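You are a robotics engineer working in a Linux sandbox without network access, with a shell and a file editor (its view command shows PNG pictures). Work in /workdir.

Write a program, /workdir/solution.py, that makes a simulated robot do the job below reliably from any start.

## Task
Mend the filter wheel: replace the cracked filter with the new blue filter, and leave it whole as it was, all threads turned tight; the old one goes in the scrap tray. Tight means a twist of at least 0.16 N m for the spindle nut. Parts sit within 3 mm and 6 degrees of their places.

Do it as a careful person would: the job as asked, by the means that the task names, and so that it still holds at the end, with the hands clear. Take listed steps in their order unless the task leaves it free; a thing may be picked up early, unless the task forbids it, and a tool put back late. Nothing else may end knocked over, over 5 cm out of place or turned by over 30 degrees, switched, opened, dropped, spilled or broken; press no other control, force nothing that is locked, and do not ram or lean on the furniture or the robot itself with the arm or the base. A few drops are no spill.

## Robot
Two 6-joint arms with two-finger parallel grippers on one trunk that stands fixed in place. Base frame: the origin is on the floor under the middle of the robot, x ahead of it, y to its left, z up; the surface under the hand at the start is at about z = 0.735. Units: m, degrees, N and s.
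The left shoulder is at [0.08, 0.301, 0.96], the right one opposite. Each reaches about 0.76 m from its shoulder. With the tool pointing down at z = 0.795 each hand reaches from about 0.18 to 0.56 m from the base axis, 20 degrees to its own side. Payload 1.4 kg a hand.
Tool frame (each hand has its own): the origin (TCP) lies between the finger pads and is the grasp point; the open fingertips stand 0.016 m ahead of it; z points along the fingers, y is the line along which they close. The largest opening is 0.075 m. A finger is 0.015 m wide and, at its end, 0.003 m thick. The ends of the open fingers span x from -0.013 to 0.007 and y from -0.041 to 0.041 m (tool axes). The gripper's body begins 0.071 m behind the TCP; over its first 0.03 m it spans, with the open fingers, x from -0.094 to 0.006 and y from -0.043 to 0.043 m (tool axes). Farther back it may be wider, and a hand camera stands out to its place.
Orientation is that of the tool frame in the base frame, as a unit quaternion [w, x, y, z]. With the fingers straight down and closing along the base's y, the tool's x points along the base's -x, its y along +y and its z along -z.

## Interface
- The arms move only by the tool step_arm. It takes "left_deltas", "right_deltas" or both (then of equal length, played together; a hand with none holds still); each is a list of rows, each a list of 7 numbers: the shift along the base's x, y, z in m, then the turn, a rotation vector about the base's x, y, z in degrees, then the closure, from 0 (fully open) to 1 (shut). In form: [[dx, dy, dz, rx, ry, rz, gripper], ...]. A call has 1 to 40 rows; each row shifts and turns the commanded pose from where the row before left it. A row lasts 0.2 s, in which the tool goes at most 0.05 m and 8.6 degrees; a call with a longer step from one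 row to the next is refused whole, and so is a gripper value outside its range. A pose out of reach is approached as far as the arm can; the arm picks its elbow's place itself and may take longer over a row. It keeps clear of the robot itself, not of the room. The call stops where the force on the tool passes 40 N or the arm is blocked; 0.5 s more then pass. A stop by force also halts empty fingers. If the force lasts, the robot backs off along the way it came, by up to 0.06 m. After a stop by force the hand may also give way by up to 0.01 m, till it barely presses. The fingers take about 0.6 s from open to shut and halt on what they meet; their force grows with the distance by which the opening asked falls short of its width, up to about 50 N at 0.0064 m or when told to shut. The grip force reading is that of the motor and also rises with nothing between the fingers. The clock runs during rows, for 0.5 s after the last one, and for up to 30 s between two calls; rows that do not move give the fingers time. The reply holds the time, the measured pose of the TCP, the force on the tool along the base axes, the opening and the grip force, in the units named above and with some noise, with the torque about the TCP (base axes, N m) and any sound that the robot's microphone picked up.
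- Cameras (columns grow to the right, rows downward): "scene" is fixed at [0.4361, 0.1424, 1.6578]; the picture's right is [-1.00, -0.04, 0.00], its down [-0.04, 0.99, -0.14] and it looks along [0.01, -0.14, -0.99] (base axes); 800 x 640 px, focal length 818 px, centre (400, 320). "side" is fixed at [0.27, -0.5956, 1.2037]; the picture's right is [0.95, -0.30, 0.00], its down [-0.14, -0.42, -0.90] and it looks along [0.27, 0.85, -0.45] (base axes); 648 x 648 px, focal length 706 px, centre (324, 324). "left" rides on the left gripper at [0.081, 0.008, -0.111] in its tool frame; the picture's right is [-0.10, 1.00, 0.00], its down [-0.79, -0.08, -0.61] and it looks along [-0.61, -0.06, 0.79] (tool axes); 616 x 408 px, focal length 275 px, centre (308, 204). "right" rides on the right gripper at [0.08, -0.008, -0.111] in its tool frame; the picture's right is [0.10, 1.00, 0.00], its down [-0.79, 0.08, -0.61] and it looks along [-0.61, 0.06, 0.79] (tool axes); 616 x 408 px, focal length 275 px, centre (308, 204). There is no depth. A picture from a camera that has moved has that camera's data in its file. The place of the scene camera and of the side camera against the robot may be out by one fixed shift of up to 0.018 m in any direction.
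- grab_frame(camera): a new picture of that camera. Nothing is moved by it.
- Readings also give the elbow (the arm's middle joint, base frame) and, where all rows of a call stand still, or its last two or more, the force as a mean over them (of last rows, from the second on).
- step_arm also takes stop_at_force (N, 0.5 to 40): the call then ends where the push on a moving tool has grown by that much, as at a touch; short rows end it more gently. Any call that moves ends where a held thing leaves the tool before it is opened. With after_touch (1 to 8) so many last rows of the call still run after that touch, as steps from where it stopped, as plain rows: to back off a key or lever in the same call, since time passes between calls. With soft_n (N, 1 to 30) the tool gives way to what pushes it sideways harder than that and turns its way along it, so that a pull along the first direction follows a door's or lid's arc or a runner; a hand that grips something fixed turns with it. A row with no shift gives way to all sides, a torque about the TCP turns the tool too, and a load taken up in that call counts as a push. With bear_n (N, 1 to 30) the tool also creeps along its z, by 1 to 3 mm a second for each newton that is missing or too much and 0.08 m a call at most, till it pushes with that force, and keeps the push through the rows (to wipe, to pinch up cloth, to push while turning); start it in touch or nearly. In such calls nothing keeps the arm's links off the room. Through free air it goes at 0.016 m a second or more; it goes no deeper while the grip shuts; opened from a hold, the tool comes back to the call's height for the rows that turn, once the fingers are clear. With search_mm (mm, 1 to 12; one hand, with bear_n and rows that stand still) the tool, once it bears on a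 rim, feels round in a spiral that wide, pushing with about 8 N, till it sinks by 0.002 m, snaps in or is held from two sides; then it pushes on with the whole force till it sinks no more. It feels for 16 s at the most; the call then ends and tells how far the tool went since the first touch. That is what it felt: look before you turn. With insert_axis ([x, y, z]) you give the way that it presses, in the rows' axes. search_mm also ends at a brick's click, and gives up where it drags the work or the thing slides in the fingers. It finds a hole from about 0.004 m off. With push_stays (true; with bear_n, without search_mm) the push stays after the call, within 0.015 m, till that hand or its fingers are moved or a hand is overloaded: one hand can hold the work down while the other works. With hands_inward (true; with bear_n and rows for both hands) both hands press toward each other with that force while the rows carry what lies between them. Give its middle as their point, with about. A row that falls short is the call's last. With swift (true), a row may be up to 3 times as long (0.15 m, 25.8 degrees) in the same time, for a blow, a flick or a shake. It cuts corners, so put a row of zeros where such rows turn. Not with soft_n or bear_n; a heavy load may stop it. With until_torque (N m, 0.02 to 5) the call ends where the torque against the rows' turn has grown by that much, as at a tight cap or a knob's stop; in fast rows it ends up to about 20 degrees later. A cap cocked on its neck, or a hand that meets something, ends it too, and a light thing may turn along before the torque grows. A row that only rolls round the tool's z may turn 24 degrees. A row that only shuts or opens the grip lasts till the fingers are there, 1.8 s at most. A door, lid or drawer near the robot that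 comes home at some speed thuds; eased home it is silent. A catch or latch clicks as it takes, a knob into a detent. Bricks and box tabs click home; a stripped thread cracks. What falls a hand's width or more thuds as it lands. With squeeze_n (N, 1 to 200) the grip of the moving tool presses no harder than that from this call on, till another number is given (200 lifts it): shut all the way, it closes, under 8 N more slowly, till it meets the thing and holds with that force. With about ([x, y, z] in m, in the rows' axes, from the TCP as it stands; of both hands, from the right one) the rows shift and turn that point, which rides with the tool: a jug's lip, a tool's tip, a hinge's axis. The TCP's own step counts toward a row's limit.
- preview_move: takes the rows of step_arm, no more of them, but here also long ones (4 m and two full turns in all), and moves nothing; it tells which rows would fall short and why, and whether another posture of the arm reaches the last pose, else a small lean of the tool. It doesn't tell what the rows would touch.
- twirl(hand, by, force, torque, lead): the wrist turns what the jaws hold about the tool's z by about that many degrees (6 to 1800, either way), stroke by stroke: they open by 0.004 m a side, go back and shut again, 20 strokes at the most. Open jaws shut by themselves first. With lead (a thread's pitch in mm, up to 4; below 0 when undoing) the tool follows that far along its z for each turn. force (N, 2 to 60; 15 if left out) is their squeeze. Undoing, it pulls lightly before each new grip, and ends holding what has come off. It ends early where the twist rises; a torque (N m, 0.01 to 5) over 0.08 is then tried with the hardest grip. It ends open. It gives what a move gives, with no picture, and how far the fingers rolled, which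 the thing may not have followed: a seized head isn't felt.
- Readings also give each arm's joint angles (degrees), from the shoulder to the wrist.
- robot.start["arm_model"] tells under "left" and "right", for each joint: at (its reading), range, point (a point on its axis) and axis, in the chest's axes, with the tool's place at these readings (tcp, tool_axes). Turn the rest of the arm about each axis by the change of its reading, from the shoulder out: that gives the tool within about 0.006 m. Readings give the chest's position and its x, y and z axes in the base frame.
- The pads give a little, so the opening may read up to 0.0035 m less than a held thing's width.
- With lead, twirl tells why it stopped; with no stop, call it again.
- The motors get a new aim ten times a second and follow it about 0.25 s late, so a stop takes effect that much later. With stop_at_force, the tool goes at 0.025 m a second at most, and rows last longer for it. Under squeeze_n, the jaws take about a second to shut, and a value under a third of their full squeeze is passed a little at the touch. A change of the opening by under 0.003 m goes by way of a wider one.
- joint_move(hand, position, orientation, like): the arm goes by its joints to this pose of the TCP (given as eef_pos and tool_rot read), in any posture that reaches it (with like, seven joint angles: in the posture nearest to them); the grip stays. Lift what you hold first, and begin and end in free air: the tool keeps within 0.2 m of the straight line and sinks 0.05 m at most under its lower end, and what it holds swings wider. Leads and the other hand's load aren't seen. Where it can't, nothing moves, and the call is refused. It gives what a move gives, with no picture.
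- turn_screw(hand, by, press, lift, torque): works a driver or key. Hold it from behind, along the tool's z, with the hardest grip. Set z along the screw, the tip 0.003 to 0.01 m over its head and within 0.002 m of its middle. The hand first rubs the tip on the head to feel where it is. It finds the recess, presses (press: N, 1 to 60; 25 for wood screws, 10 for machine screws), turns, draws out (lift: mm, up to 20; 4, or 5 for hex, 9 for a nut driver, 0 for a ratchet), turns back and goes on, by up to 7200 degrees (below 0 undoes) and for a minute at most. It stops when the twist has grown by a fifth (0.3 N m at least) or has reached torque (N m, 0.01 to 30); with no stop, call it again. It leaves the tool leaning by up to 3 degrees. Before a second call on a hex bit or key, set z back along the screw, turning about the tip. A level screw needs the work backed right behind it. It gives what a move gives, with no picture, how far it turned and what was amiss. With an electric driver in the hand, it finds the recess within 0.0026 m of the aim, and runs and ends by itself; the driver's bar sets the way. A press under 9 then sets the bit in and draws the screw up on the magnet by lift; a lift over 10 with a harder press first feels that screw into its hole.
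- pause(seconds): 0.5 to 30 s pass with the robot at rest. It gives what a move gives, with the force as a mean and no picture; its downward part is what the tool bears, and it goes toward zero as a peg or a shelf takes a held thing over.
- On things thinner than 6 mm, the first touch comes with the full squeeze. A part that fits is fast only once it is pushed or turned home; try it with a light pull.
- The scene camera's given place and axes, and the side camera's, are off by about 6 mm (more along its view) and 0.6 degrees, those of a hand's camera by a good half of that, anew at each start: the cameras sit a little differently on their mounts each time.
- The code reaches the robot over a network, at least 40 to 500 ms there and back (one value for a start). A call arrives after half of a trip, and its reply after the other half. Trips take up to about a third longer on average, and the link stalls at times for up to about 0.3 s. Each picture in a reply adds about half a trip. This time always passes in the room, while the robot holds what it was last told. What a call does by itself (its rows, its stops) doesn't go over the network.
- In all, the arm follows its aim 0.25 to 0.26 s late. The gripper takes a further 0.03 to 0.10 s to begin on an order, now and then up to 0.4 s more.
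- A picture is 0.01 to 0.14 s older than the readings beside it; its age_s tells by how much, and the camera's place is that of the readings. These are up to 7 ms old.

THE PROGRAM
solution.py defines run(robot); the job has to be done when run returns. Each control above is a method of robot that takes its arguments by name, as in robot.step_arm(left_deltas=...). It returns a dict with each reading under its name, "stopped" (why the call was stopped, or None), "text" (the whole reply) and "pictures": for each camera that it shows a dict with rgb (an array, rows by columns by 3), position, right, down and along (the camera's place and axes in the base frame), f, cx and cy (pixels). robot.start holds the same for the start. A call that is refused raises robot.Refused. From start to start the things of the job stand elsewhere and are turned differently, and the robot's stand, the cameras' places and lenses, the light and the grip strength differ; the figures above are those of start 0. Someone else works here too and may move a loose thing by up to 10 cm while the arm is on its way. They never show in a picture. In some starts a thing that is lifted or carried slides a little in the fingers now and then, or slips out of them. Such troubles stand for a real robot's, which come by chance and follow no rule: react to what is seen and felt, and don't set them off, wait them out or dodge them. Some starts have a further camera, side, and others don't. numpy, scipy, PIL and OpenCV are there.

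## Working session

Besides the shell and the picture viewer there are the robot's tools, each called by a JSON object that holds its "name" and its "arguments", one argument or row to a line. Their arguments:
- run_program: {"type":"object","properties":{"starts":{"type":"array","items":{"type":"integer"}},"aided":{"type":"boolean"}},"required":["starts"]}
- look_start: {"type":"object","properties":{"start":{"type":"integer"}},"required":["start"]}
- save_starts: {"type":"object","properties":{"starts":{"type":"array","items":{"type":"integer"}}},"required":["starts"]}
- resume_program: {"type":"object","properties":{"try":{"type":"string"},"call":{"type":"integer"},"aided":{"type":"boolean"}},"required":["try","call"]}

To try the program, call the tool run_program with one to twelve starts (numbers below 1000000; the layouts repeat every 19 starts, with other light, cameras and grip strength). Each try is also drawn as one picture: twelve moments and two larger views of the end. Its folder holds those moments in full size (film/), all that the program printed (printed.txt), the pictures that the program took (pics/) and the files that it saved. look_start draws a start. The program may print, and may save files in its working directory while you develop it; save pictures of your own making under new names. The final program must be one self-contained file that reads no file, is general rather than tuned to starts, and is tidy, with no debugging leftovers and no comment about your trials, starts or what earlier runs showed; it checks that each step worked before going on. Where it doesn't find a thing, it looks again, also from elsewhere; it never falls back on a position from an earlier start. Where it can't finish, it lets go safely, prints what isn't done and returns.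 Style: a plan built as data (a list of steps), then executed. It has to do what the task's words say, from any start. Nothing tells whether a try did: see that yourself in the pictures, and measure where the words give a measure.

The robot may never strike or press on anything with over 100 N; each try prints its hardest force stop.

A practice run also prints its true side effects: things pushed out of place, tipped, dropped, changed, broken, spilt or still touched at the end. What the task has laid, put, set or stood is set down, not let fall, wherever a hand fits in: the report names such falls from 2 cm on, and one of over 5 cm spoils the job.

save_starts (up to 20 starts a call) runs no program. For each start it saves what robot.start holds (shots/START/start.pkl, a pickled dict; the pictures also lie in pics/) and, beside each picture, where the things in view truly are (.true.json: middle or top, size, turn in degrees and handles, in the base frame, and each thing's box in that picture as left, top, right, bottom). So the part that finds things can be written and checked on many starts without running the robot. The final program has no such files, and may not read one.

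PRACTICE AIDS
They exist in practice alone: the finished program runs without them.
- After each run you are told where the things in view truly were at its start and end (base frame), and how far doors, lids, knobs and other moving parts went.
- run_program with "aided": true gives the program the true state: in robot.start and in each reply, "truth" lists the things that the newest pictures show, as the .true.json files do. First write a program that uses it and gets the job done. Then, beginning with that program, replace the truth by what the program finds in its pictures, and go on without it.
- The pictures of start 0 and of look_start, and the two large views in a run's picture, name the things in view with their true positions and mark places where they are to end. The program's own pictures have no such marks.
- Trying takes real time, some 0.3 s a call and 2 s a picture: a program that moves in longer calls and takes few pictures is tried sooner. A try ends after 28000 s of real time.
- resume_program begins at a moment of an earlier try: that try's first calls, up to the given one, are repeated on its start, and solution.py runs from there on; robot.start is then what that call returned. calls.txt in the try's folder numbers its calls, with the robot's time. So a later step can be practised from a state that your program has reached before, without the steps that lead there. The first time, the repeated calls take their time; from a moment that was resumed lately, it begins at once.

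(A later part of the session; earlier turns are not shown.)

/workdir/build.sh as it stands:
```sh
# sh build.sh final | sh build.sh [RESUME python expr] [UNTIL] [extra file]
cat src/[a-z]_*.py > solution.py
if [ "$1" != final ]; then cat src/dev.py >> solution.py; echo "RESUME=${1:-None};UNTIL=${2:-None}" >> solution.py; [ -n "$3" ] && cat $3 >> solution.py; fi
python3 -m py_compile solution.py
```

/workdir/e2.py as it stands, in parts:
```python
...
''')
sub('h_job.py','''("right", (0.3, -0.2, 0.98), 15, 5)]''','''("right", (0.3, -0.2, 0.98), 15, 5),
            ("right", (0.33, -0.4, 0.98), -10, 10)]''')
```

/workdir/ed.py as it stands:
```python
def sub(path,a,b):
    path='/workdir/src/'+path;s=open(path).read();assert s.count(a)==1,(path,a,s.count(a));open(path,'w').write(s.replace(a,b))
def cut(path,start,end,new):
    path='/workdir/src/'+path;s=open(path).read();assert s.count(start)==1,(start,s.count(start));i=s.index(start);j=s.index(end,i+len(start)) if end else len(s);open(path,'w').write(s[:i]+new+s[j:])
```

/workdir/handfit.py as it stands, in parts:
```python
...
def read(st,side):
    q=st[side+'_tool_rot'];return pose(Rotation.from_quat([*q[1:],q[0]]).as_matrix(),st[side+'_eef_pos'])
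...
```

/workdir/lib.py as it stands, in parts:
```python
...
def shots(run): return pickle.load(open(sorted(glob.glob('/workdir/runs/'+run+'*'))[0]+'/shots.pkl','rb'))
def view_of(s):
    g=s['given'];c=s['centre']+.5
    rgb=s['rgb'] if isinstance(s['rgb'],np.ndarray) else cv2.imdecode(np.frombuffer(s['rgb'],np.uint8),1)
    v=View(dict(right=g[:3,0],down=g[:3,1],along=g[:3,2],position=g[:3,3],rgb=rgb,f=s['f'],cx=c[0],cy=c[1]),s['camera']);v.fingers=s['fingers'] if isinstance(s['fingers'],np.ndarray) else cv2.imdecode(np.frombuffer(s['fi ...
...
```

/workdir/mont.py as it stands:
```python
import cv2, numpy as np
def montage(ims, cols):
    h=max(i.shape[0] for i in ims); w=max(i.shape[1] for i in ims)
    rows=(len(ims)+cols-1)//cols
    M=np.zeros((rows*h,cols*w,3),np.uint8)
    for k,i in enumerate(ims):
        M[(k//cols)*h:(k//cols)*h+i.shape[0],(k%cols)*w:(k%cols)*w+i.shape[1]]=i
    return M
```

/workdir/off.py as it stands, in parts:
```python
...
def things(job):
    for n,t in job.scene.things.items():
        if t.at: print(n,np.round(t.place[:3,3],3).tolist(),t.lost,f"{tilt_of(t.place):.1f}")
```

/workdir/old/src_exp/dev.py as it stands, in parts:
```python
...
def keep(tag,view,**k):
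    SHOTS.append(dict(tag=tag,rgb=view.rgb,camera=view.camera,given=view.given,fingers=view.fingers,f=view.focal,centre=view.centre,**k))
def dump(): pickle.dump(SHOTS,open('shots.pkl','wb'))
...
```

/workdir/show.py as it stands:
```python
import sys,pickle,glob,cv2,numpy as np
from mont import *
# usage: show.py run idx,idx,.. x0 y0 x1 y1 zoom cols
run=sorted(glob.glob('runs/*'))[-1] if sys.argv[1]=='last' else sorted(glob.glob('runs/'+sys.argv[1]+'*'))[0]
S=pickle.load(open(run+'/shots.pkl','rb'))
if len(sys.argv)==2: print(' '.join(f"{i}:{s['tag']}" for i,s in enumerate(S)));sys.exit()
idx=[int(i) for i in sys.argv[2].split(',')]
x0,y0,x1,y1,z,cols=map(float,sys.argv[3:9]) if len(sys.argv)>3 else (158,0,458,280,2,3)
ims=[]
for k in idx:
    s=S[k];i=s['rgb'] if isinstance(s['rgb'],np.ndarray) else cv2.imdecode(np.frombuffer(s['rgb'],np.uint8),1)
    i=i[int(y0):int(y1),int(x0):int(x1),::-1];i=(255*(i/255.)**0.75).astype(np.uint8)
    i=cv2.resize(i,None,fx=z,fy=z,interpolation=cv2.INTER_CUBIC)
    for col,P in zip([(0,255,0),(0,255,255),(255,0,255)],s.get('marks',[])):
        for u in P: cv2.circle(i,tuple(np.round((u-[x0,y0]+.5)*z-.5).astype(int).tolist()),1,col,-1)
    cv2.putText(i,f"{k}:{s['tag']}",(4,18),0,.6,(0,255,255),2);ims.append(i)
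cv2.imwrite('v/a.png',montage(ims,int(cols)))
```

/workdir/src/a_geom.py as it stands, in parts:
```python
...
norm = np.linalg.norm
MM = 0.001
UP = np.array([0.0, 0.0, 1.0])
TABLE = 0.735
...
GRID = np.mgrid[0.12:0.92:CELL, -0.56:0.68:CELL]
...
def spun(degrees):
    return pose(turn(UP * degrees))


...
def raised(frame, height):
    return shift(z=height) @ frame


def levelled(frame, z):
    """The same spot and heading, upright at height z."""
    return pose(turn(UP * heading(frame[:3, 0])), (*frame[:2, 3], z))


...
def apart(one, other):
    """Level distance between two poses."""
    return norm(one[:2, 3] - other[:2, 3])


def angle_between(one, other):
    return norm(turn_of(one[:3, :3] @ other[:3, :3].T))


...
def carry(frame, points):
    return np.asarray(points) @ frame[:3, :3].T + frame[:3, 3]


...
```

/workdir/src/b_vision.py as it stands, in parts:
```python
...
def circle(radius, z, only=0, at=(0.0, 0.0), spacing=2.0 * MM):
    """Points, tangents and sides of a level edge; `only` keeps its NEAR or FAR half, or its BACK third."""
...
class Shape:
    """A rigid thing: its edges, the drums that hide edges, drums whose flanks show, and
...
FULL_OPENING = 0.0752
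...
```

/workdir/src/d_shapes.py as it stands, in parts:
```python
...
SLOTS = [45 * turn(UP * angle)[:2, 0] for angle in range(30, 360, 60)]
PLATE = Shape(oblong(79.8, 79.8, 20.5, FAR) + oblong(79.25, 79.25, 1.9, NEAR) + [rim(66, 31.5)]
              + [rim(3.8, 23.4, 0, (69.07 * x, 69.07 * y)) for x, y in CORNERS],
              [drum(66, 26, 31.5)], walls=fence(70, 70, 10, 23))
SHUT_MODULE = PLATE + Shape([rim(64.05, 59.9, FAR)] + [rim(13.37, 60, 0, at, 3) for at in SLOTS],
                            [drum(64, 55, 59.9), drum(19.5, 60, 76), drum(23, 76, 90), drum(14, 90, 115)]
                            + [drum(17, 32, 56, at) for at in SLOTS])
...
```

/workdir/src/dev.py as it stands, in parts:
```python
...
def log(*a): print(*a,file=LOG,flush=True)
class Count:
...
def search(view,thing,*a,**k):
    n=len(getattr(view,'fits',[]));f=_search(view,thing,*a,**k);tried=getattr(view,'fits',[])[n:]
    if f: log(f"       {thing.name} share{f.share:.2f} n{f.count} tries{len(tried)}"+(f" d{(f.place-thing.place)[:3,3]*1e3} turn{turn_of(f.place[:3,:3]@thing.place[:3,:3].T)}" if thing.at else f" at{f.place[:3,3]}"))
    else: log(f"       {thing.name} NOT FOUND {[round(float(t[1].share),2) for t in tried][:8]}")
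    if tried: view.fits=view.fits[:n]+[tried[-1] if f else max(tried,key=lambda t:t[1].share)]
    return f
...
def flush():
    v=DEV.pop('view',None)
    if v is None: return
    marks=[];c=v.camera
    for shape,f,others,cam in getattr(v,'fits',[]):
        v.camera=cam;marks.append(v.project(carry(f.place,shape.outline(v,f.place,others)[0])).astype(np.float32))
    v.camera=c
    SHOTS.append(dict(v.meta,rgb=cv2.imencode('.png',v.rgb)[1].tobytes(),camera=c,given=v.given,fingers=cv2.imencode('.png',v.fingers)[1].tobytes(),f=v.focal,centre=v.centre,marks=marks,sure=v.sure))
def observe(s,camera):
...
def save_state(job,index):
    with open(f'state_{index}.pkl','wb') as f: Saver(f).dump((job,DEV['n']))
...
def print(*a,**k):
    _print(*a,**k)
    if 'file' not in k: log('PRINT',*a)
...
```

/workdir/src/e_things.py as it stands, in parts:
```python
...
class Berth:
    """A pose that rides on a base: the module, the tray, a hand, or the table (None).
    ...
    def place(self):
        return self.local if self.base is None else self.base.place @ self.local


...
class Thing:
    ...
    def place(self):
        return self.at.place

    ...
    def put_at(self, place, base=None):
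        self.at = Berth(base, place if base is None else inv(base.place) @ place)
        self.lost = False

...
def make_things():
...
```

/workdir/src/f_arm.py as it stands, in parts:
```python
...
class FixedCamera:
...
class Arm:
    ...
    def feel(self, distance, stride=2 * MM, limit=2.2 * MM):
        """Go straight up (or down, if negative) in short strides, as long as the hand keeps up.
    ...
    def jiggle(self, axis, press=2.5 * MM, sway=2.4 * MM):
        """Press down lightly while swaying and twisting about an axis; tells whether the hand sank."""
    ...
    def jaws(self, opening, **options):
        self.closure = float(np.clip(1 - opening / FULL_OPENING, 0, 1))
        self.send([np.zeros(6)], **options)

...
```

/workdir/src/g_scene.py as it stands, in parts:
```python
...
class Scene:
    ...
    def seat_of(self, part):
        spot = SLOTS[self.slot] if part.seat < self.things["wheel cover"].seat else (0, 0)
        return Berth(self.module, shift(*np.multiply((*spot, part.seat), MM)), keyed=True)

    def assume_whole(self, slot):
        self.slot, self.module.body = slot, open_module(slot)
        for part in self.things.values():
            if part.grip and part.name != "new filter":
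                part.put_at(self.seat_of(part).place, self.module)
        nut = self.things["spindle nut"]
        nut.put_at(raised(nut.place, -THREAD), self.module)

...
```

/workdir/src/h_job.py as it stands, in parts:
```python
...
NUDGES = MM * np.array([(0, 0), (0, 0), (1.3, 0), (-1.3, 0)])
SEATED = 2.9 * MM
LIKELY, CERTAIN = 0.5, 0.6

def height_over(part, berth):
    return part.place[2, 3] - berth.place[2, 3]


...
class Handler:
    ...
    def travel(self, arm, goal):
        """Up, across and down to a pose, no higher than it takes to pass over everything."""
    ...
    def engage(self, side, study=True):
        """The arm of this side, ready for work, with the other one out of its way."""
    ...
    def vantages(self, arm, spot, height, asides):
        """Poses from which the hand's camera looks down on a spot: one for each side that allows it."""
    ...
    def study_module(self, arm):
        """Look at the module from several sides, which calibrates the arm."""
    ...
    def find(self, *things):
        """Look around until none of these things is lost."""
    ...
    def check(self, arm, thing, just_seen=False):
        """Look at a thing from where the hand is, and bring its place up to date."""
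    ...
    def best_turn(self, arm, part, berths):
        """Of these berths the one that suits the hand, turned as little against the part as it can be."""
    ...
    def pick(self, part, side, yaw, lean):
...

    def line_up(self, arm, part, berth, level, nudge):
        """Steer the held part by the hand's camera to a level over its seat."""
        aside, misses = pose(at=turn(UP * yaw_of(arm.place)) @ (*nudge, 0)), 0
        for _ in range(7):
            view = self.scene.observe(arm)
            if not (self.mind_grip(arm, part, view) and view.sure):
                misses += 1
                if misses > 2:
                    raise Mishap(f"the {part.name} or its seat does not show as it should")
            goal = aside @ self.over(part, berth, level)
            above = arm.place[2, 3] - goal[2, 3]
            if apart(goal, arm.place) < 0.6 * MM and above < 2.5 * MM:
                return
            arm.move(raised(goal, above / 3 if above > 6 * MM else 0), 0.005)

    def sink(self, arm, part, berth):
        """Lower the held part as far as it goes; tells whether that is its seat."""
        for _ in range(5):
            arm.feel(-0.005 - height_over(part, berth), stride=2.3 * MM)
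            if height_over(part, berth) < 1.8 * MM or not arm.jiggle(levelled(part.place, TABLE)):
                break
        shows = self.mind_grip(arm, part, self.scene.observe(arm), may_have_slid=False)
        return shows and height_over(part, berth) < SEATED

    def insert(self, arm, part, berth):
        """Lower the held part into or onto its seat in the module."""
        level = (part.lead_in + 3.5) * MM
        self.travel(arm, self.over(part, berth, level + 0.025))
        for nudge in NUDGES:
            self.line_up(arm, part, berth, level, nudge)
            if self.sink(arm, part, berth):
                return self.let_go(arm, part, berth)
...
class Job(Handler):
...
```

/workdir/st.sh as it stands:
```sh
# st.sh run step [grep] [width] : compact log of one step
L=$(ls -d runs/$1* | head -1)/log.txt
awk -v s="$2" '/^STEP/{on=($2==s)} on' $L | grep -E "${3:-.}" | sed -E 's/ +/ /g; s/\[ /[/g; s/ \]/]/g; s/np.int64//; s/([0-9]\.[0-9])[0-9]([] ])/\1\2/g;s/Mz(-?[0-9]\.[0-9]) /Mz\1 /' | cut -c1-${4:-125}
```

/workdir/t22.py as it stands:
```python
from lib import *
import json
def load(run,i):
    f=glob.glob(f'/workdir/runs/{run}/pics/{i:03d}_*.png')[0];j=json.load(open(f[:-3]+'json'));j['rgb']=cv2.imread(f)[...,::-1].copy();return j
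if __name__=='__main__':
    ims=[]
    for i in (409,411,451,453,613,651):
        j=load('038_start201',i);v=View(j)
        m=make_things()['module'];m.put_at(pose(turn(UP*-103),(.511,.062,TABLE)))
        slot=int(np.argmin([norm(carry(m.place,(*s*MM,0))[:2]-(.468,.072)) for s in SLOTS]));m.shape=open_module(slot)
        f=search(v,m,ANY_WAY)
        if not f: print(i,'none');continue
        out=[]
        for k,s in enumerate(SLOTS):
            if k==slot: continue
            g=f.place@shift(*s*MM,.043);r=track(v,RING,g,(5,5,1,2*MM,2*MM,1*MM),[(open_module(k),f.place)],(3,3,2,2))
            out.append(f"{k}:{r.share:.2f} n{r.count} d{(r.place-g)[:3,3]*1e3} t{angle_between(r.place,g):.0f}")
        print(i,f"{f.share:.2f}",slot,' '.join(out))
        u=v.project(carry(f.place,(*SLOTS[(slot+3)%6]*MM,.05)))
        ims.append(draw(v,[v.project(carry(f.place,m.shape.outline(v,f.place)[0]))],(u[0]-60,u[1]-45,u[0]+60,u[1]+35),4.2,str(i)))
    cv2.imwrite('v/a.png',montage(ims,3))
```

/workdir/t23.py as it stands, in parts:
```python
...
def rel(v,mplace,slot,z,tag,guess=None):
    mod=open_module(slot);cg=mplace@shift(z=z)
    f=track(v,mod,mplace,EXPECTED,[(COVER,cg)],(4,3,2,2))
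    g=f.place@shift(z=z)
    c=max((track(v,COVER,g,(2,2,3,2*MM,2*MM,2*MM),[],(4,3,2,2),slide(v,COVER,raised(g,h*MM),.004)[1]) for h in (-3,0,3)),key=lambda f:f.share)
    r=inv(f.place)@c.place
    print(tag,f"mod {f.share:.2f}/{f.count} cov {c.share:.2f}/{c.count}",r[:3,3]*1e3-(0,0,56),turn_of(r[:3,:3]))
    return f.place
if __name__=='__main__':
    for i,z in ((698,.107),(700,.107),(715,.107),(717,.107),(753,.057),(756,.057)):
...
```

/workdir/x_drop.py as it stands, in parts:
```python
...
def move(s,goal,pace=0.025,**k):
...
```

```bash
cd /workdir && cat > e.py <<'EOF'
from ed import *
cut('h_job.py','    def sink(self','        shows = self.mind_grip','''    def sink(self, arm, part, berth):
        """Lower the held part as far as it goes; tells whether that is its seat. Where it catches it is
        jiggled, but not the cover on the rings, which that may tip over: it is lifted and aimed anew."""
        twists = iter(TWISTS)
        for _ in range(len(TWISTS) + 2):
            arm.feel(-0.005 - height_over(part, berth), stride=2.3 * MM)
            if height_over(part, berth) < 1.8 * MM:
                break
            if part.wide and height_over(part, berth) < OVER_RINGS:
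                if (twist := next(twists, None)) is None:
                    break
                arm.move(raised(arm.place, 4 * MM))
                self.line_up(arm, part, Berth(berth.base, berth.local @ spun(twist)), OVER_RINGS)
            elif not arm.jiggle(levelled(part.place, TABLE)):
                break
''')
sub('h_job.py','def line_up(self, arm, part, berth, level, nudge):','def line_up(self, arm, part, berth, level, nudge=(0, 0)):')
sub('h_job.py','''            if apart(goal, arm.place) < 0.6 * MM and above < 2.5 * MM:
''','''            askew = part.wide and angle_between(goal, arm.place) > 0.7
            if apart(goal, arm.place) < 0.6 * MM and above < 2.5 * MM and not askew:
''')
sub('h_job.py','SEATED = 2.9 * MM\n','TWISTS = (0, 1, -1)\nSEATED, OVER_RINGS = 2.9 * MM, 8 * MM\n')
EOF
python3 e.py
cat > x_cock.py <<'EOF'
def run(robot):
    robot=Count(robot);job=DEV['job']=Job(robot);DEV['step']=0;sc=job.scene
    job.cameras=[FixedCamera(robot,'scene')];arm=job.arms['left'];arm.closure=1-arm.opening/FULL_OPENING
    def tell(): print([(t['name'][:7],t['centre'],t['tilt'],t['yaw']) for t in DEV['truth'] if 'cover' in t['name'] or t['tilt']>1])
    def looks():
        arm.jaws(FULL_OPENING)
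        for h in (.21,.17):
            for tool in list(job.vantages(arm,sc.module.place[:3,3]+.05*UP,h-.05,(0,35,-35))):
                job.travel(arm,tool);sc.observe(arm)
        tell()
    try:
        arm.move(raised(arm.place,.06));job.find(sc.module);job.study_module(job.engage('left',study=False))
        sc.assume_whole(int(np.argmin([norm(carry(sc.module.place,(*s*MM,0))[:2]-(.468,.072)) for s in SLOTS])))
        for n in('belt pulley','spindle nut'): sc.things[n].at=None;sc.things[n].lost=True
        DEV['step']=1;log('STEP 1');looks();cover=sc.things['wheel cover'];save_state(job,1)
        DEV['step']=2;log('STEP 2')
        job.pick(cover,'left',-10,22);arm.move(raised(arm.place,.02));sc.observe(arm);tell()
        for twist in (1.6,-2):
            seat=sc.seat_of(cover);berth=job.best_turn(arm,cover,[seat])
            global TWISTS
            TWISTS=(-twist,1-twist,-1-twist)
            job.insert(arm,cover,Berth(berth.base,berth.local@spun(twist)));cover.put_at(berth.place,sc.module);job.check(arm,cover);tell()
            if twist<0: break
            DEV['step']=3;log('STEP 3');looks();DEV['step']=4;log('STEP 4')
            job.pick(cover,'left',-10,22);arm.move(raised(arm.place,.02))
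    finally:
        flush();pickle.dump(SHOTS,open('shots.pkl','wb'))
EOF
sh build.sh None None x_cock.py
```

```text
(no output)
```

{"name": "resume_program", "arguments": {
  "try": "038_start201",
  "call": 700,
  "aided": true
}}

```text
start 201: the program crashed; ended at 1113 s after 18 calls; force stops 0; side effects: none; picture: runs/040_start201/film.png
truly, at the start (base frame, m): filter module middle [0.511, 0.062, 0.786], turned -103.0 degrees; blue filter middle [0.552, -0.119, 0.744], turned -127.0 degrees; baffle ring middle [0.468, 0.072, 0.786], turned -103.0 degrees; teal filter middle [0.481, 0.029, 0.776], turned -103.0 degrees; baffle ring middle [0.481, 0.029, 0.786], turned -103.0 degrees; green filter middle [0.525, 0.02, 0.776], turned -103.0 degrees; baffle ring middle [0.525, 0.02, 0.786], turned -103.0 degrees; yellow filter middle [0.555, 0.053, 0.776], turned -103.0 degrees; baffle ring middle [0.555, 0.053, 0.786], turned -103.0 degrees; red filter middle [0.542, 0.096, 0.776], turned -103.0 degrees; baffle ring middle [0.542, 0.095, 0.786], turned -103.0 degrees; purple filter middle [0.498, 0.105, 0.776], turned -103.0 degrees; baffle ring middle [0.498, 0.105, 0.786], turned -103.0 degrees; wheel cover middle [0.511, 0.062, 0.801], turned -103.0 degrees; belt pulley middle [0.511, 0.062, 0.818], turned -103.0 degrees; spindle nut middle [0.511, 0.062, 0.834], turned -103.0 degrees
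truly, at the end (base frame, m): filter module middle [0.511, 0.062, 0.786], turned -103.0 degrees; blue filter middle [0.467, 0.073, 0.776], turned -128.0 degrees; baffle ring middle [0.467, 0.073, 0.786], turned -103.0 degrees; teal filter middle [0.481, 0.029, 0.776], turned -103.0 degrees; baffle ring middle [0.481, 0.029, 0.787], turned -104.0 degrees; green filter middle [0.525, 0.02, 0.776], turned -102.0 degrees; baffle ring middle [0.525, 0.019, 0.786], turned -101.0 degrees; yellow filter middle [0.555, 0.053, 0.776], turned -103.0 degrees; baffle ring middle [0.556, 0.053, 0.786], turned -102.0 degrees; red filter middle [0.543, 0.095, 0.776], turned -103.0 degrees; baffle ring middle [0.541, 0.097, 0.788], turned -106.0 degrees; purple filter middle [0.498, 0.105, 0.776], turned -103.0 degrees; baffle ring middle [0.499, 0.105, 0.786], turned -103.0 degrees; wheel cover middle [0.512, 0.063, 0.803], turned -103.0 degrees; belt pulley middle [0.326, 0.444, 0.742], turned -110.0 degrees; spindle nut middle [0.352, 0.361, 0.744], turned -30.0 degrees
Traceback (most recent call last):
  File "solution.py", line 2045, in run
    arm.move(raised(arm.place,.06));job.find(sc.module);job.study_module(job.engage('left',study=False))
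                                                        ~~~~~~~~~~~~~~~~^^^^^^^^^^^^^^^^^^^^^^^^^^^^^^^^
  File "solution.py", line 1334, in study_module
    raise Mishap(f"the {arm.side} camera does not find the module")
<run_path>.Mishap: the left camera does not find the module
```

```bash
cd /workdir && cut -c1-170 runs/040_start201/log.txt | grep -v " l \| r "; python3 show.py 040_start201 0,1,2,3 100 0 616 408 0.75 4
```

```text
   3 look#0 scene pictures
       module share0.93 n443 tries1 at[0.52 0.06 0.74]
  10 look#1 left study_module
       module NOT FOUND [0.27, 0.58, 0.59, 0.58, 0.58, 0.58, 0.58, 0.58]
  12 look#2 left study_module
       module NOT FOUND [0.28, 0.57, 0.57, 0.57, 0.58, 0.57, 0.57, 0.57]
  14 look#3 left study_module
       module NOT FOUND [0.27, 0.6, 0.59, 0.59, 0.59, 0.58, 0.59, 0.59]
  16 look#4 left study_module
       module share0.62 n250 tries6 d[-11.4    6.33  -1.07] turn[ 0.09  1.42 -0.09]
  18 look#5 left study_module
       module NOT FOUND [0.55, 0.55, 0.55, 0.55, 0.55, 0.54, 0.54, 0.54]
```

View /workdir/v/a.png

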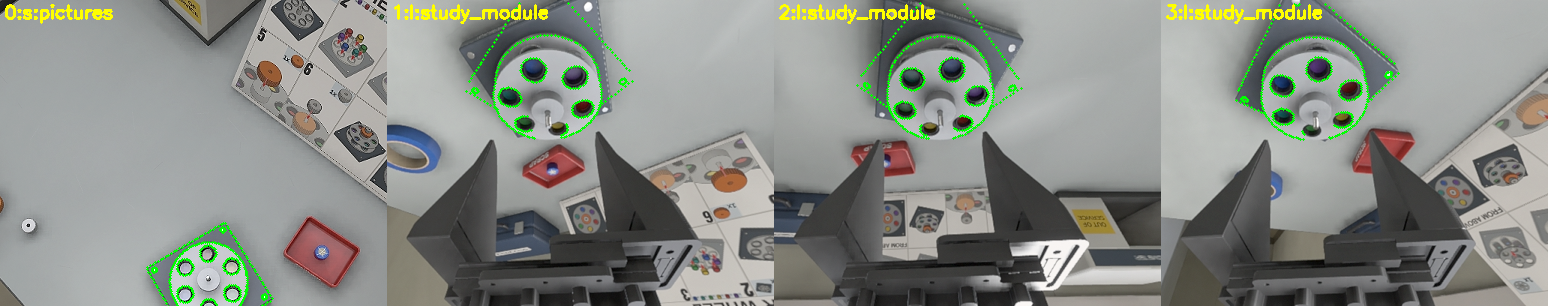

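```bash
cd /workdir && python3 - <<'EOF'
s=open('x_cock.py').read()
s=s.replace("job.find(sc.module);job.study_module","job.find(sc.module);keep=SHUT_MODULE;globals()['SHUT_MODULE']=PLATE+Shape([],keep.drums);job.study_module")
s=s.replace("        for n in('belt","        globals()['SHUT_MODULE']=keep\n        for n in('belt")
open('x_cock.py','w').write(s)
EOF
grep -n "TWISTS" src/h_job.py; sh build.sh None None x_cock.py
```

```text
19:TWISTS = (0, 1, -1)
323:        twists = iter(TWISTS)
324:        for _ in range(len(TWISTS) + 2):
```

{"name": "resume_program", "arguments": {
  "try": "038_start201",
  "call": 700,
  "aided": true
}}

```text
start 201: the program ran to its end; ended at 1310 s after 185 calls; force stops 0; side effects: none; picture: runs/041_start201/film.png
truly, at the start (base frame, m): filter module middle [0.511, 0.062, 0.786], turned -103.0 degrees; blue filter middle [0.552, -0.119, 0.744], turned -127.0 degrees; baffle ring middle [0.468, 0.072, 0.786], turned -103.0 degrees; teal filter middle [0.481, 0.029, 0.776], turned -103.0 degrees; baffle ring middle [0.481, 0.029, 0.786], turned -103.0 degrees; green filter middle [0.525, 0.02, 0.776], turned -103.0 degrees; baffle ring middle [0.525, 0.02, 0.786], turned -103.0 degrees; yellow filter middle [0.555, 0.053, 0.776], turned -103.0 degrees; baffle ring middle [0.555, 0.053, 0.786], turned -103.0 degrees; red filter middle [0.542, 0.096, 0.776], turned -103.0 degrees; baffle ring middle [0.542, 0.095, 0.786], turned -103.0 degrees; purple filter middle [0.498, 0.105, 0.776], turned -103.0 degrees; baffle ring middle [0.498, 0.105, 0.786], turned -103.0 degrees; wheel cover middle [0.511, 0.062, 0.801], turned -103.0 degrees; belt pulley middle [0.511, 0.062, 0.818], turned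 -103.0 degrees; spindle nut middle [0.511, 0.062, 0.834], turned -103.0 degrees
truly, at the end (base frame, m): filter module middle [0.511, 0.062, 0.786], turned -103.0 degrees; blue filter middle [0.467, 0.073, 0.776], turned -128.0 degrees; baffle ring middle [0.467, 0.072, 0.786], turned -102.0 degrees; teal filter middle [0.481, 0.029, 0.776], turned -103.0 degrees; baffle ring middle [0.481, 0.029, 0.786], turned -104.0 degrees; green filter middle [0.525, 0.02, 0.776], turned -102.0 degrees; baffle ring middle [0.525, 0.019, 0.786], turned -101.0 degrees; baffle ring middle [0.556, 0.053, 0.786], turned -103.0 degrees; red filter middle [0.543, 0.095, 0.776], turned -103.0 degrees; baffle ring middle [0.543, 0.096, 0.786], turned -106.0 degrees; purple filter middle [0.498, 0.105, 0.776], turned -103.0 degrees; baffle ring middle [0.499, 0.105, 0.786], turned -103.0 degrees; wheel cover middle [0.512, 0.062, 0.801], turned -102.0 degrees; belt pulley middle [0.326, 0.444, 0.742], turned -110.0 degrees; spindle nut middle [0.352, 0.361, 0.744], turned -30.0 degrees; cracked filter middle [0.692, -0.035, 0.748], turned -151.0 degrees
[('baffle ', [0.481, 0.029, 0.787], 2, -104.0), ('baffle ', [0.541, 0.097, 0.788], 13, -106.0), ('wheel c', [0.512, 0.063, 0.803], 2, -103.0)]
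[('wheel c', [0.508, 0.064, 0.885], 1, -103.0)]
[('baffle ', [0.467, 0.074, 0.787], 7, -102.0), ('baffle ', [0.556, 0.053, 0.787], 2, -103.0), ('wheel c', [0.512, 0.062, 0.803], 2, -103.0)]
[('baffle ', [0.467, 0.074, 0.787], 7, -102.0), ('baffle ', [0.556, 0.053, 0.787], 2, -103.0), ('wheel c', [0.512, 0.062, 0.803], 2, -103.0)]
[('wheel c', [0.512, 0.062, 0.801], 0, -102.0)]
```

```bash
cd /workdir && sh st.sh 041_start201 2 "" 150 | sed -n '/line_up/,$p' | grep -v "near share" | grep -v "look#.*line_up" | tail -42 | cut -c1-130; echo; sh st.sh 041_start201 4 "" 150 | grep -v "near share" | grep -v "look#.*line_up" | tail -32| cut -c1-130
```

```text
 belief-truth wheel cover [-0.3 1.2 0.6] tilt0/0.2
 fit mind_grip share0.8 n287 d[-0.0 0. 0.0] turn[-0. 0.0 0.0]
 54 t1150 l line_up n1 cmd[0.3 -1.1 2.8] got[1.4 -1.6 3.9] at[0.8 -0.1 131.7] y-8 l22 F[-5.3 3.2 -2.5] Mz0.0 w37.6
 belief-truth wheel cover [-0.8 1.4 0.1] tilt0/0.1
 fit mind_grip share0.8 n286 d[0.0 -0.0 -0.0] turn[-0.0 -0.0 -0.0]
 56 t1152 l line_up n1 cmd[-1.1 -0.4 -1.5] got[-2.9 0.7 -2.6] at[-2.0 1.5 129.5] y-8 l21 F[4.3 -2.6 -0.6] Mz-0.0 w37.6
 belief-truth wheel cover [-1.3 0.6 -0.2] tilt0/0.1
 fit mind_grip share0.8 n285 d[-0.0 0. 0.0] turn[-0.0 0.0 0.0]
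 58 t1154 l line_up n1 cmd[1.3 -1.6 1.7] got[2.1 -1.8 2.9] at[0.5 0.1 131.8] y-8 l22 F[-0.2 1. -0.9] Mz0.0 w37.6
 59 t1155 l feel n1 cmd[0.0 -0.0 -2.2] got[-0.2 -0.0 -2.0] at[0.2 0.0 129.7] y-8 l22 F[5. -1.8 -0.7] Mz-0.0 w37.6
 60 t1156 l feel n1 cmd[0.0 -0.0 -2.2] got[0.4 0.6 -1.8] at[0.7 0.7 127.9] y-8 l22 F[0.7 0.2 -0.5] Mz0.0 w37.6
 61 t1157 l feel n1 cmd[0.0 -0.0 -2.2] got[-0.9 -0.2 -1.8] at[-0.1 0.4 126.0] y-8 l22 F[0.1 0.2 -1.] Mz-0.0 w37.6
 62 t1158 l feel n1 cmd[0.0 -0.0 -2.2] got[0.0 0.4 -2.0] at[-0.1 0.8 123.9] y-8 l22 F[0.1 -0.3 -0.6] Mz-0.0 w37.6
 63 t1160 l feel n1 cmd[0.0 -0.0 -2.2] got[0.2 0.2 -3.1] at[0.1 1.0 120.7] y-8 l22 F[0.5 0.4 0.] Mz0.0 w37.6
 64 t1161 l feel n1 cmd[0.0 -0.0 -2.2] got[-0.8 -0.3 -1.0] at[-0.7 0.6 119.6] y-8 l22 F[0. 1.2 -0.1] Mz-0.0 w37.6
 65 t1162 l feel n1 cmd[0.0 -0.0 -2.2] got[0.3 0.5 -2.9] at[-0.3 1.2 116.6] y-8 l22 F[0. -0.2 -1.1] Mz0.0 w37.6
 66 t1163 l feel n1 cmd[0.0 -0.0 -2.2] got[-0.1 0.1 -2.1] at[-0.4 1.3 114.5] y-8 l22 F[-0.1 0.2 0.1] Mz0.0 w37.6
 67 t1164 l feel n1 cmd[0.0 -0.0 -2.2] got[-0.5 -0.4 -3.1] at[-1.0 0.8 111.4] y-8 l22 F[-4.2 2.2 -2.6] Mz-0.0 w37.6
 68 t1165 l feel n1 cmd[0.0 -0.0 -2.2] got[0.6 0.7 -1.7] at[-0.3 1.5 109.7] y-8 l22 F[-0.6 0.6 -1.1] Mz0.0 w37.5
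 69 t1166 l feel n1 cmd[0.0 -0.0 -2.2] got[0.1 -0.5 -1.] at[-0.1 1.0 108.7] y-8 l22 F[-0.9 0.4 -0.6] Mz0.0 w37.5
 70 t1167 l feel n1 cmd[0.0 -0.0 -2.2] got[-0.6 0.2 -3.4] at[-0.8 1.3 105.2] y-8 l22 F[1.4 -0.7 0.2] Mz-0.0 w37.5
 71 t1168 l feel n1 cmd[0.0 -0.0 -2.2] got[0.2 -0.4 -1.5] at[-0.5 0.9 103.7] y-8 l22 F[-1.2 0.9 -0.5] Mz0.0 w37.5
 72 t1170 l feel n1 cmd[0.0 -0.0 -2.2] got[-0.2 -0.1 -2.3] at[-0.7 0.7 101.3] y-8 l22 F[0.2 0.4 -0.2] Mz-0.0 w37.5
 73 t1171 l feel n1 cmd[0.0 -0.0 -2.2] got[-0.4 0.2 -2.9] at[-1.2 0.9 98.3] y-8 l22 F[1.3 -0.2 -0.6] Mz-0.0 w37.5
 74 t1172 l feel n1 cmd[0.0 -0.0 -2.2] got[0.4 -0.2 -2.2] at[-0.7 0.6 96.1] y-8 l22 F[-1.2 0.4 -0.5] Mz-0.0 w37.5
 75 t1173 l feel n1 cmd[0.0 -0.0 -2.2] got[-0.0 -0.1 -2.4] at[-0.7 0.4 93.7] y-8 l22 F[0.2 0.7 0.5] Mz-0.0 w37.5
 76 t1174 l feel n1 cmd[0.0 -0.0 -2.2] got[-0.1 0.0 -2.3] at[-0.9 0.5 91.3] y-8 l22 F[0.2 1. -1.2] Mz0.0 w37.5
 77 t1175 l feel n1 cmd[0.0 -0.0 -2.2] got[-0.2 0.0 -1.6] at[-1.1 0.5 89.6] y-8 l22 F[0.2 -0.5 0.] Mz0.0 w37.5
 78 t1176 l feel n1 cmd[0.0 -0.0 -2.2] got[0.2 -0.0 -1.8] at[-0.8 0.4 87.7] y-8 l22 F[0.8 0.5 -0.5] Mz-0.0 w37.5
 79 t1177 l feel n1 cmd[0.0 -0.0 -2.2] got[0.2 0.4 -3.1] at[-0.6 0.8 84.5] y-8 l22 F[0. 0.5 -1.] Mz-0.0 w37.5
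 80 t1179 l feel n1 cmd[0.0 -0.0 -2.2] got[-0.5 0.0 -1.8] at[-1.1 0.8 82.7] y-8 l22 F[-0.9 -0.7 1.2] Mz0.0 w37.5
 81 t1180 l feel n1 cmd[0.0 -0.0 -2.2] got[-0.0 -0.1 -1.2] at[-1.1 0.7 81.5] y-8 l22 F[-0.4 0. 3.6] Mz0.0 w37.5
 82 t1181 l feel n1 cmd[0.0 -0.0 -2.2] got[0.0 0.3 -0.6] at[-1.0 1.0 80.8] y-8 l22 F[1.1 -1. 6.] Mz-0.0 w37.5
 83 t1182 l feel n1 cmd[-0.0 0.0 2.8] got[0.1 0.2 0.6] at[-0.9 1.2 81.5] y-8 l22 F[-0.6 0.3 2.2] Mz-0.0 w37.5
 84 look#24 left sink
 belief-truth wheel cover [-0.7 0.0 0.0] tilt2/0.2
 fit mind_grip share0.8 n210 d[-0.2 -0. -0.1] turn[0.1 2. -0.7]
 85 t1184 l jaws n1 cmd[0. 0. 0.] got[1.5 -0.1 0.3] at[1.5 0.3 82.5] y-8 l22 F[-4.1 1.8 1.2] Mz0.0 w54.6
 86 t1186 l let_go n6 cmd[-0.4 0.2 35.2] got[0.9 -0.9 33.2] at[2.4 -0.6 115.8] y-8 l22 F[-0.1 0.7 -1.7] Mz0.0 w54.6
 87 look#25 left run
 fit locate_seated share0.9 n305 d[0.0 0.1 3.0] turn[1.3 1.6 0.1]
PRINT [('baffle ', [0.467, 0.074, 0.787], 7, -102.0), ('baffle ', [0.556, 0.053, 0.787], 2, -103.0), ('wheel c', [0.512, 0.062, 0.

 163 t1286 l line_up n1 cmd[0.6 -0.0 0.2] got[0.3 0.9 0.8] at[-2.5 1.5 88.8] y-10 l23 F[-7. 3. -1.7] Mz-0.0 w37.5
 belief-truth wheel cover [-1.6 -0.0 2.2] tilt0/0.3
 fit mind_grip share0.8 n258 d[0.0 -0.0 -0.0] turn[-0.0 -0.0 -0.0]
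 165 t1287 l feel n1 cmd[0.0 -0.0 -2.0] got[-0.4 -1.1 -0.5] at[-3.3 -0.6 89.0] y-11 l23 F[2.6 -0.8 0.4] Mz-0.0 w37.5
 166 t1288 l feel n1 cmd[0.0 -0.0 -2.0] got[-0.0 0.2 -2.0] at[-3.3 -0.3 86.9] y-11 l23 F[-0.9 -0.6 -1.] Mz-0.0 w37.5
 167 t1290 l feel n1 cmd[0.0 -0.0 -2.0] got[-0.0 0.2 -2.6] at[-3.3 -0.1 84.2] y-11 l23 F[-0.7 0.4 -0.3] Mz0.0 w37.5
 168 t1291 l feel n1 cmd[0.0 -0.0 -2.0] got[-0.0 -0.4 -1.4] at[-3.4 -0.6 82.7] y-11 l23 F[-0.2 -0.5 1.7] Mz-0.0 w37.5
 169 t1292 l feel n1 cmd[0.0 -0.0 -2.0] got[-0.0 0.2 -0.3] at[-3.4 -0.4 82.4] y-11 l23 F[4.1 -1.9 3.9] Mz-0.0 w37.5
 170 t1293 l feel n1 cmd[-0.0 0.0 2.6] got[0.0 -0.3 0.8] at[-3.4 -0.7 83.2] y-11 l23 F[4.7 -2.6 -0.4] Mz-0.0 w37.5
 171 t1294 l sink n1 cmd[-0.0 0.0 4.0] got[-0.4 -0. 0.9] at[-3.9 -0.7 84.2] y-11 l23 F[0.2 -0.5 -3.6] Mz-0.0 w37.5
 belief-truth wheel cover [-0.9 0.1 2.] tilt0/0.1
 fit mind_grip share0.8 n267 d[0.0 -0.0 -0.0] turn[-0.0 -0.1 0.0]
 173 t1296 l line_up n2 cmd[0.8 -0.0 5.1] got[1.0 0.1 6.4] at[-2.2 0.7 89.7] y-9 l23 F[-2. 1.7 -2.2] Mz-0.0 w37.5
 belief-truth wheel cover [-1.4 0.0 2.7] tilt0/0.2
 fit mind_grip share0.8 n260 d[-0.0 -0. 0.0] turn[-0.0 0.0 0.0]
 175 t1298 l feel n1 cmd[0.0 -0.0 -2.1] got[-0.1 0.7 -1.3] at[-2.9 1.2 88.8] y-10 l23 F[-0.5 0.6 1.1] Mz0.0 w37.5
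 176 t1299 l feel n1 cmd[0.0 -0.0 -2.1] got[-0.1 -0.3 -1.6] at[-3.0 0.8 87.1] y-9 l23 F[0.2 0.5 -0.8] Mz-0.0 w37.5
 177 t1300 l feel n1 cmd[0.0 -0.0 -2.1] got[-0.3 -0.2 -1.4] at[-3.4 0.5 85.6] y-9 l23 F[-0.6 -0.1 -0.1] Mz0.0 w37.5
 178 t1301 l feel n1 cmd[0.0 -0.0 -2.1] got[0.1 0.0 -2.4] at[-3.2 0.6 83.1] y-9 l23 F[0.4 0.7 0.8] Mz-0.0 w37.5
 179 t1302 l feel n1 cmd[0.0 -0.0 -2.1] got[-0.4 -0.1 -1.3] at[-3.6 0.4 81.7] y-9 l23 F[-0.2 0. 1.8] Mz-0.0 w37.5
 180 t1304 l feel n1 cmd[0.0 -0.0 -2.1] got[-0.1 0.1 -0.5] at[-3.7 0.5 81.2] y-9 l23 F[1.4 -0.8 5.] Mz0.0 w37.5
 181 t1305 l feel n1 cmd[-0.0 0.0 3.2] got[0.2 -0.0 0.6] at[-3.5 0.5 81.9] y-9 l23 F[-0.8 0.6 1.1] Mz0.0 w37.5
 182 look#51 left sink
 belief-truth wheel cover [-1.4 0.0 1.9] tilt0/0.3
 fit mind_grip share0.8 n191 d[-0. -0.0 0.] turn[-0.0 -0.1 -0.3]
 183 t1307 l jaws n1 cmd[0. 0. 0.] got[1.4 -0.9 0.2] at[-1.3 -0.4 82.4] y-9 l23 F[-1.3 0.8 -0.6] Mz0.0 w54.6
 184 t1309 l let_go n6 cmd[-0.7 0.3 35.2] got[1.6 -0.4 34.3] at[0.2 -0.9 116.7] y-9 l23 F[0. 0.3 -1.3] Mz-0.0 w54.6
 185 look#52 left run
 near NONE
 module share0.8 n212 tries1 d[1.9 1.4 1.8] turn[0.2 -0.3 1.0]
 fit locate_seated share0.8 n168 d[0.3 -0.2 -1.] turn[-0.0 -0.3 0.]
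PRINT [('wheel c', [0.512, 0.062, 0.801], 0, -102.0)]
```

```bash
cd /workdir && cat > t24.py <<'EOF'
from t23 import *
S=shots('041_start201')
for i,s in enumerate(S):
    if s['tag'] in('l:looks','l:run','l:sink') and s['places'].get('wheel cover',(0,0))[1] in('module','left') and s['places']['wheel cover'][0][2,3]<TABLE+.07:
        rel(view_of(s),s['places']['module'][0],s['slot'],.057,f"{i} {s['step']} {s['tag']} {[(t['centre'][2],t['tilt']) for t in s['truth'] if 'cover' in t['name']]}")
EOF
python3 t24.py
```

```text
4 1 l:looks [(0.803, 2)] mod 0.69/56 cov 0.86/354 [ 0.2  -0.01  5.95] [-0.45 -3.6  -0.76]
5 1 l:looks [(0.803, 2)] mod 0.91/64 cov 0.84/337 [ 0.48 -0.16  2.08] [ 0.07 -1.78 -0.58]
6 1 l:looks [(0.803, 2)] mod 0.93/79 cov 0.89/366 [ 0.58 -0.35  1.74] [-0.01 -1.98 -0.75]
7 1 l:looks [(0.803, 2)] mod 1.00/25 cov 0.85/317 [0.07 1.46 2.35] [-0.36 -2.49 -0.63]
8 1 l:looks [(0.803, 2)] mod 0.67/10 cov 0.82/303 [ 0.01 -1.07 -1.32] [-0.65 -1.25 -0.18]
9 1 l:looks [(0.803, 2)] mod 0.54/29 cov 0.89/324 [-1.62  0.43 -1.36] [ 0.12 -1.87 -0.26]
24 2 l:sink [(0.803, 2)] mod 0.89/75 cov 0.85/284 [0.17 0.04 1.87] [2.21 0.42 0.2 ]
25 2 l:run [(0.803, 2)] mod 0.85/33 cov 0.88/360 [0.08 0.17 4.3 ] [ 2.03 -1.48  0.13]
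26 3 l:looks [(0.803, 2)] mod 0.91/72 cov 0.88/360 [0.21 0.28 1.97] [ 2.   -0.65  0.08]
27 3 l:looks [(0.803, 2)] mod 0.93/64 cov 0.88/364 [0.29 0.24 2.01] [ 2.49 -0.32  0.11]
28 3 l:looks [(0.803, 2)] mod 0.95/71 cov 0.89/353 [-0.04  0.13  2.1 ] [ 2.43 -1.23  0.12]
29 3 l:looks [(0.803, 2)] mod 1.00/20 cov 0.83/308 [0.17 0.1  2.  ] [ 2.13 -0.86  0.17]
30 3 l:looks [(0.803, 2)] mod 1.00/16 cov 0.85/313 [0.68 4.47 2.64] [ 1.11 -0.4   0.43]
31 3 l:looks [(0.803, 2)] mod 0.96/54 cov 0.87/323 [-0.03  0.68  2.03] [ 1.88 -0.96  0.23]
51 4 l:sink [(0.801, 0)] mod 0.79/71 cov 0.86/287 [-0.24  0.41  2.09] [-0.57 -0.5   1.18]
52 4 l:run [(0.801, 0)] mod 0.79/34 cov 0.90/368 [-0.28 -0.51  2.53] [-0.2  -0.53  0.87]
```

```bash
cd /workdir && python3 - <<'EOF'
import glob,re,numpy as np
np.set_printoptions(precision=2,suppress=True,linewidth=200)
R={4:[],9:[]}
for f in sorted(glob.glob('runs/02[4-9]*/log.txt')+glob.glob('runs/03*/log.txt')):
    step=None;prev='';n=0
    for l in open(f):
        if l.startswith('STEP'): step=l.split()[1];n=0
        if 'look#' in l: prev=l
        m=re.search(r'fit locate_seated share([\d.]+) n(\d+) d\[(.*?)\] turn\[(.*?)\]',l)
        if m and int(m[2])>120 and (step=='9' and 'transfer' in prev or step=='4'):
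            R[int(step)].append((*map(float,m[3].split()),*map(float,m[4].split()),float(m[1]),f))
for k,v in R.items():
    A=np.array([x[:7] for x in v]);t=np.hypot(A[:,3],A[:,4]);print(k,len(A),'mean',A.mean(0),'sd',A.std(0),'tilt top',[(round(t[i],2),v[i][7][5:18]) for i in np.argsort(-t)[:6]],'yaw',np.percentile(A[:,5],[0,10,50,90,100]))
EOF
sh st.sh 039_start202 0 "look|module|tray|filter" 130 | head -20; cat > t25.py <<'EOF'
from lib import *
class Count: pass
class L(pickle.Unpickler):
    def persistent_load(s,p): return None if p[0]!='cls' else globals()[p[1]]
def job_at(run,step):
    job,_=L(open(glob.glob(f'runs/{run}*')[0]+f'/state_{step}.pkl','rb')).load()
    for k,new in make_things().items():
        old=job.scene.things[k];old.tint=new.tint
    return job
def chart(job,label=''):
    sc=job.scene;B=sc.bare.reshape(GRID.shape[1:]);V=sc.viewed.reshape(B.shape);im=np.dstack([60+100*V+95*B]*3).astype(np.uint8)
    im=cv2.resize(im[::-1,::-1],None,fx=4,fy=4,interpolation=cv2.INTER_NEAREST)
    for t in sc.things.values():
        if t.at and not t.lost: x,y=t.place[:2,3];cv2.circle(im,(int((.675-y)*400),int((.915-x)*400)),int(t.radius*.4),(0,0,255),1)
    cv2.putText(im,label,(4,18),0,.6,(0,255,255),2);return im
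if __name__=='__main__':
    cv2.imwrite('v/a.png',montage([chart(job_at(*a.split(':')),a) for a in sys.argv[1:]],3))
EOF
python3 t25.py 039_start202:6 039_start201:6 027_start95:6; cp runs/039_start202/pics/000_scene.png v/b.png; python3 - <<'EOF'
import cv2,numpy as np
from mont import montage
a=cv2.imread('/workdir/v/a.png');b=cv2.resize(cv2.imread('/workdir/v/b.png'),None,fx=.5,fy=.5)
cv2.imwrite('/workdir/v/a.png',np.hstack([a[:320,:992],b]))
EOF
```

```text
4 357 mean [-0.18  0.08  0.05 -0.02  0.03 -0.    0.82] sd [0.23 0.21 0.28 0.2  0.42 0.04 0.07] tilt top [(np.float64(7.74), '037_start13/l'), (np.float64(1.99), '034_start9/lo'), (np.float64(0.59), '034_start0/lo'), (np.float64(0.59), '026_start38/l'), (np.float64(0.55), '027_start95/l'), (np.float64(0.54), '026_start6/lo')] yaw [-0.57 -0.    0.    0.    0.36]
9 45 mean [ 0.16 -0.19  0.25  0.02 -0.06 -0.04  0.82] sd [0.33 0.44 0.26 0.11 0.12 0.22 0.07] tilt top [(np.float64(0.41), '033_start5/lo'), (np.float64(0.41), '037_start12/l'), (np.float64(0.32), '025_start1/lo'), (np.float64(0.31), '033_start43/l'), (np.float64(0.31), '037_start13/l'), (np.float64(0.29), '039_start201/')] yaw [-1.49  0.    0.    0.    0.  ]
STEP 0 survey scrap tray, new filter call 0 real 0s
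 3 look#0 scene pictures
 module share0.9 n400 tries9 at[0.5 0.0 0.7]
 10 look#1 left study_module
 module share0.9 n348 tries1 d[0.4 0.4 9.0] turn[0.4 -4.3 -4.1]
 12 look#2 left study_module
 module share0.9 n383 tries1 d[0.0 -0.5 -1.0] turn[-0.0 0.0 0.0]
 14 look#3 left study_module
 module share0.9 n344 tries1 d[0.8 2.1 -0.1] turn[-0.0 0.1 0.0]
 16 look#4 scene pictures
 scrap tray share0.9 n114 tries1 at[0.5 -0.2 0.7]
 new filter share0.9 n78 tries6 at[0.5 -0.1 0.7]Traceback (most recent call last):
  File "/workdir/t25.py", line 17, in <module>
    cv2.imwrite('v/a.png',montage([chart(job_at(*a.split(':')),a) for a in sys.argv[1:]],3))
                                   ~~~~~^^^^^^^^^^^^^^^^^^^^^^^^^
  File "/workdir/t25.py", line 11, in chart
    sc=job.scene;B=sc.bare.reshape(GRID.shape[1:]);V=sc.viewed.reshape(B.shape);im=np.dstack([60+100*V+95*B]*3).astype(np.uint8)
                                                     ^^^^^^^^^
AttributeError: 'Scene' object has no attribute 'viewed'
Traceback (most recent call last):
  File "<stdin>", line 4, in <module>
ValueError: all the input array dimensions except for the concatenation axis must match exactly, but along dimension 0, the array at index 0 has size 306 and the array at index 1 has size 320
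```

View /workdir/v/a.png

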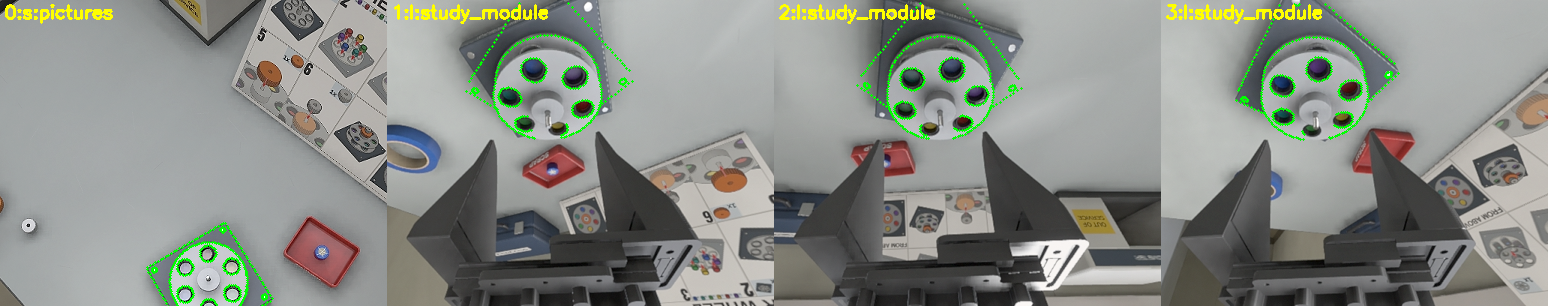

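```bash
cd /workdir && python3 t25.py 039_start202:6 039_start201:6 && python3 - <<'EOF'
import cv2,numpy as np
a=cv2.imread('/workdir/v/a.png');b=cv2.resize(cv2.imread('/workdir/runs/039_start202/pics/000_scene.png'),None,fx=.5,fy=.5)
cv2.imwrite('/workdir/v/a.png',np.hstack([a[:320,:992],b[:a.shape[0]]]))
EOF
```

```text
(no output)
```

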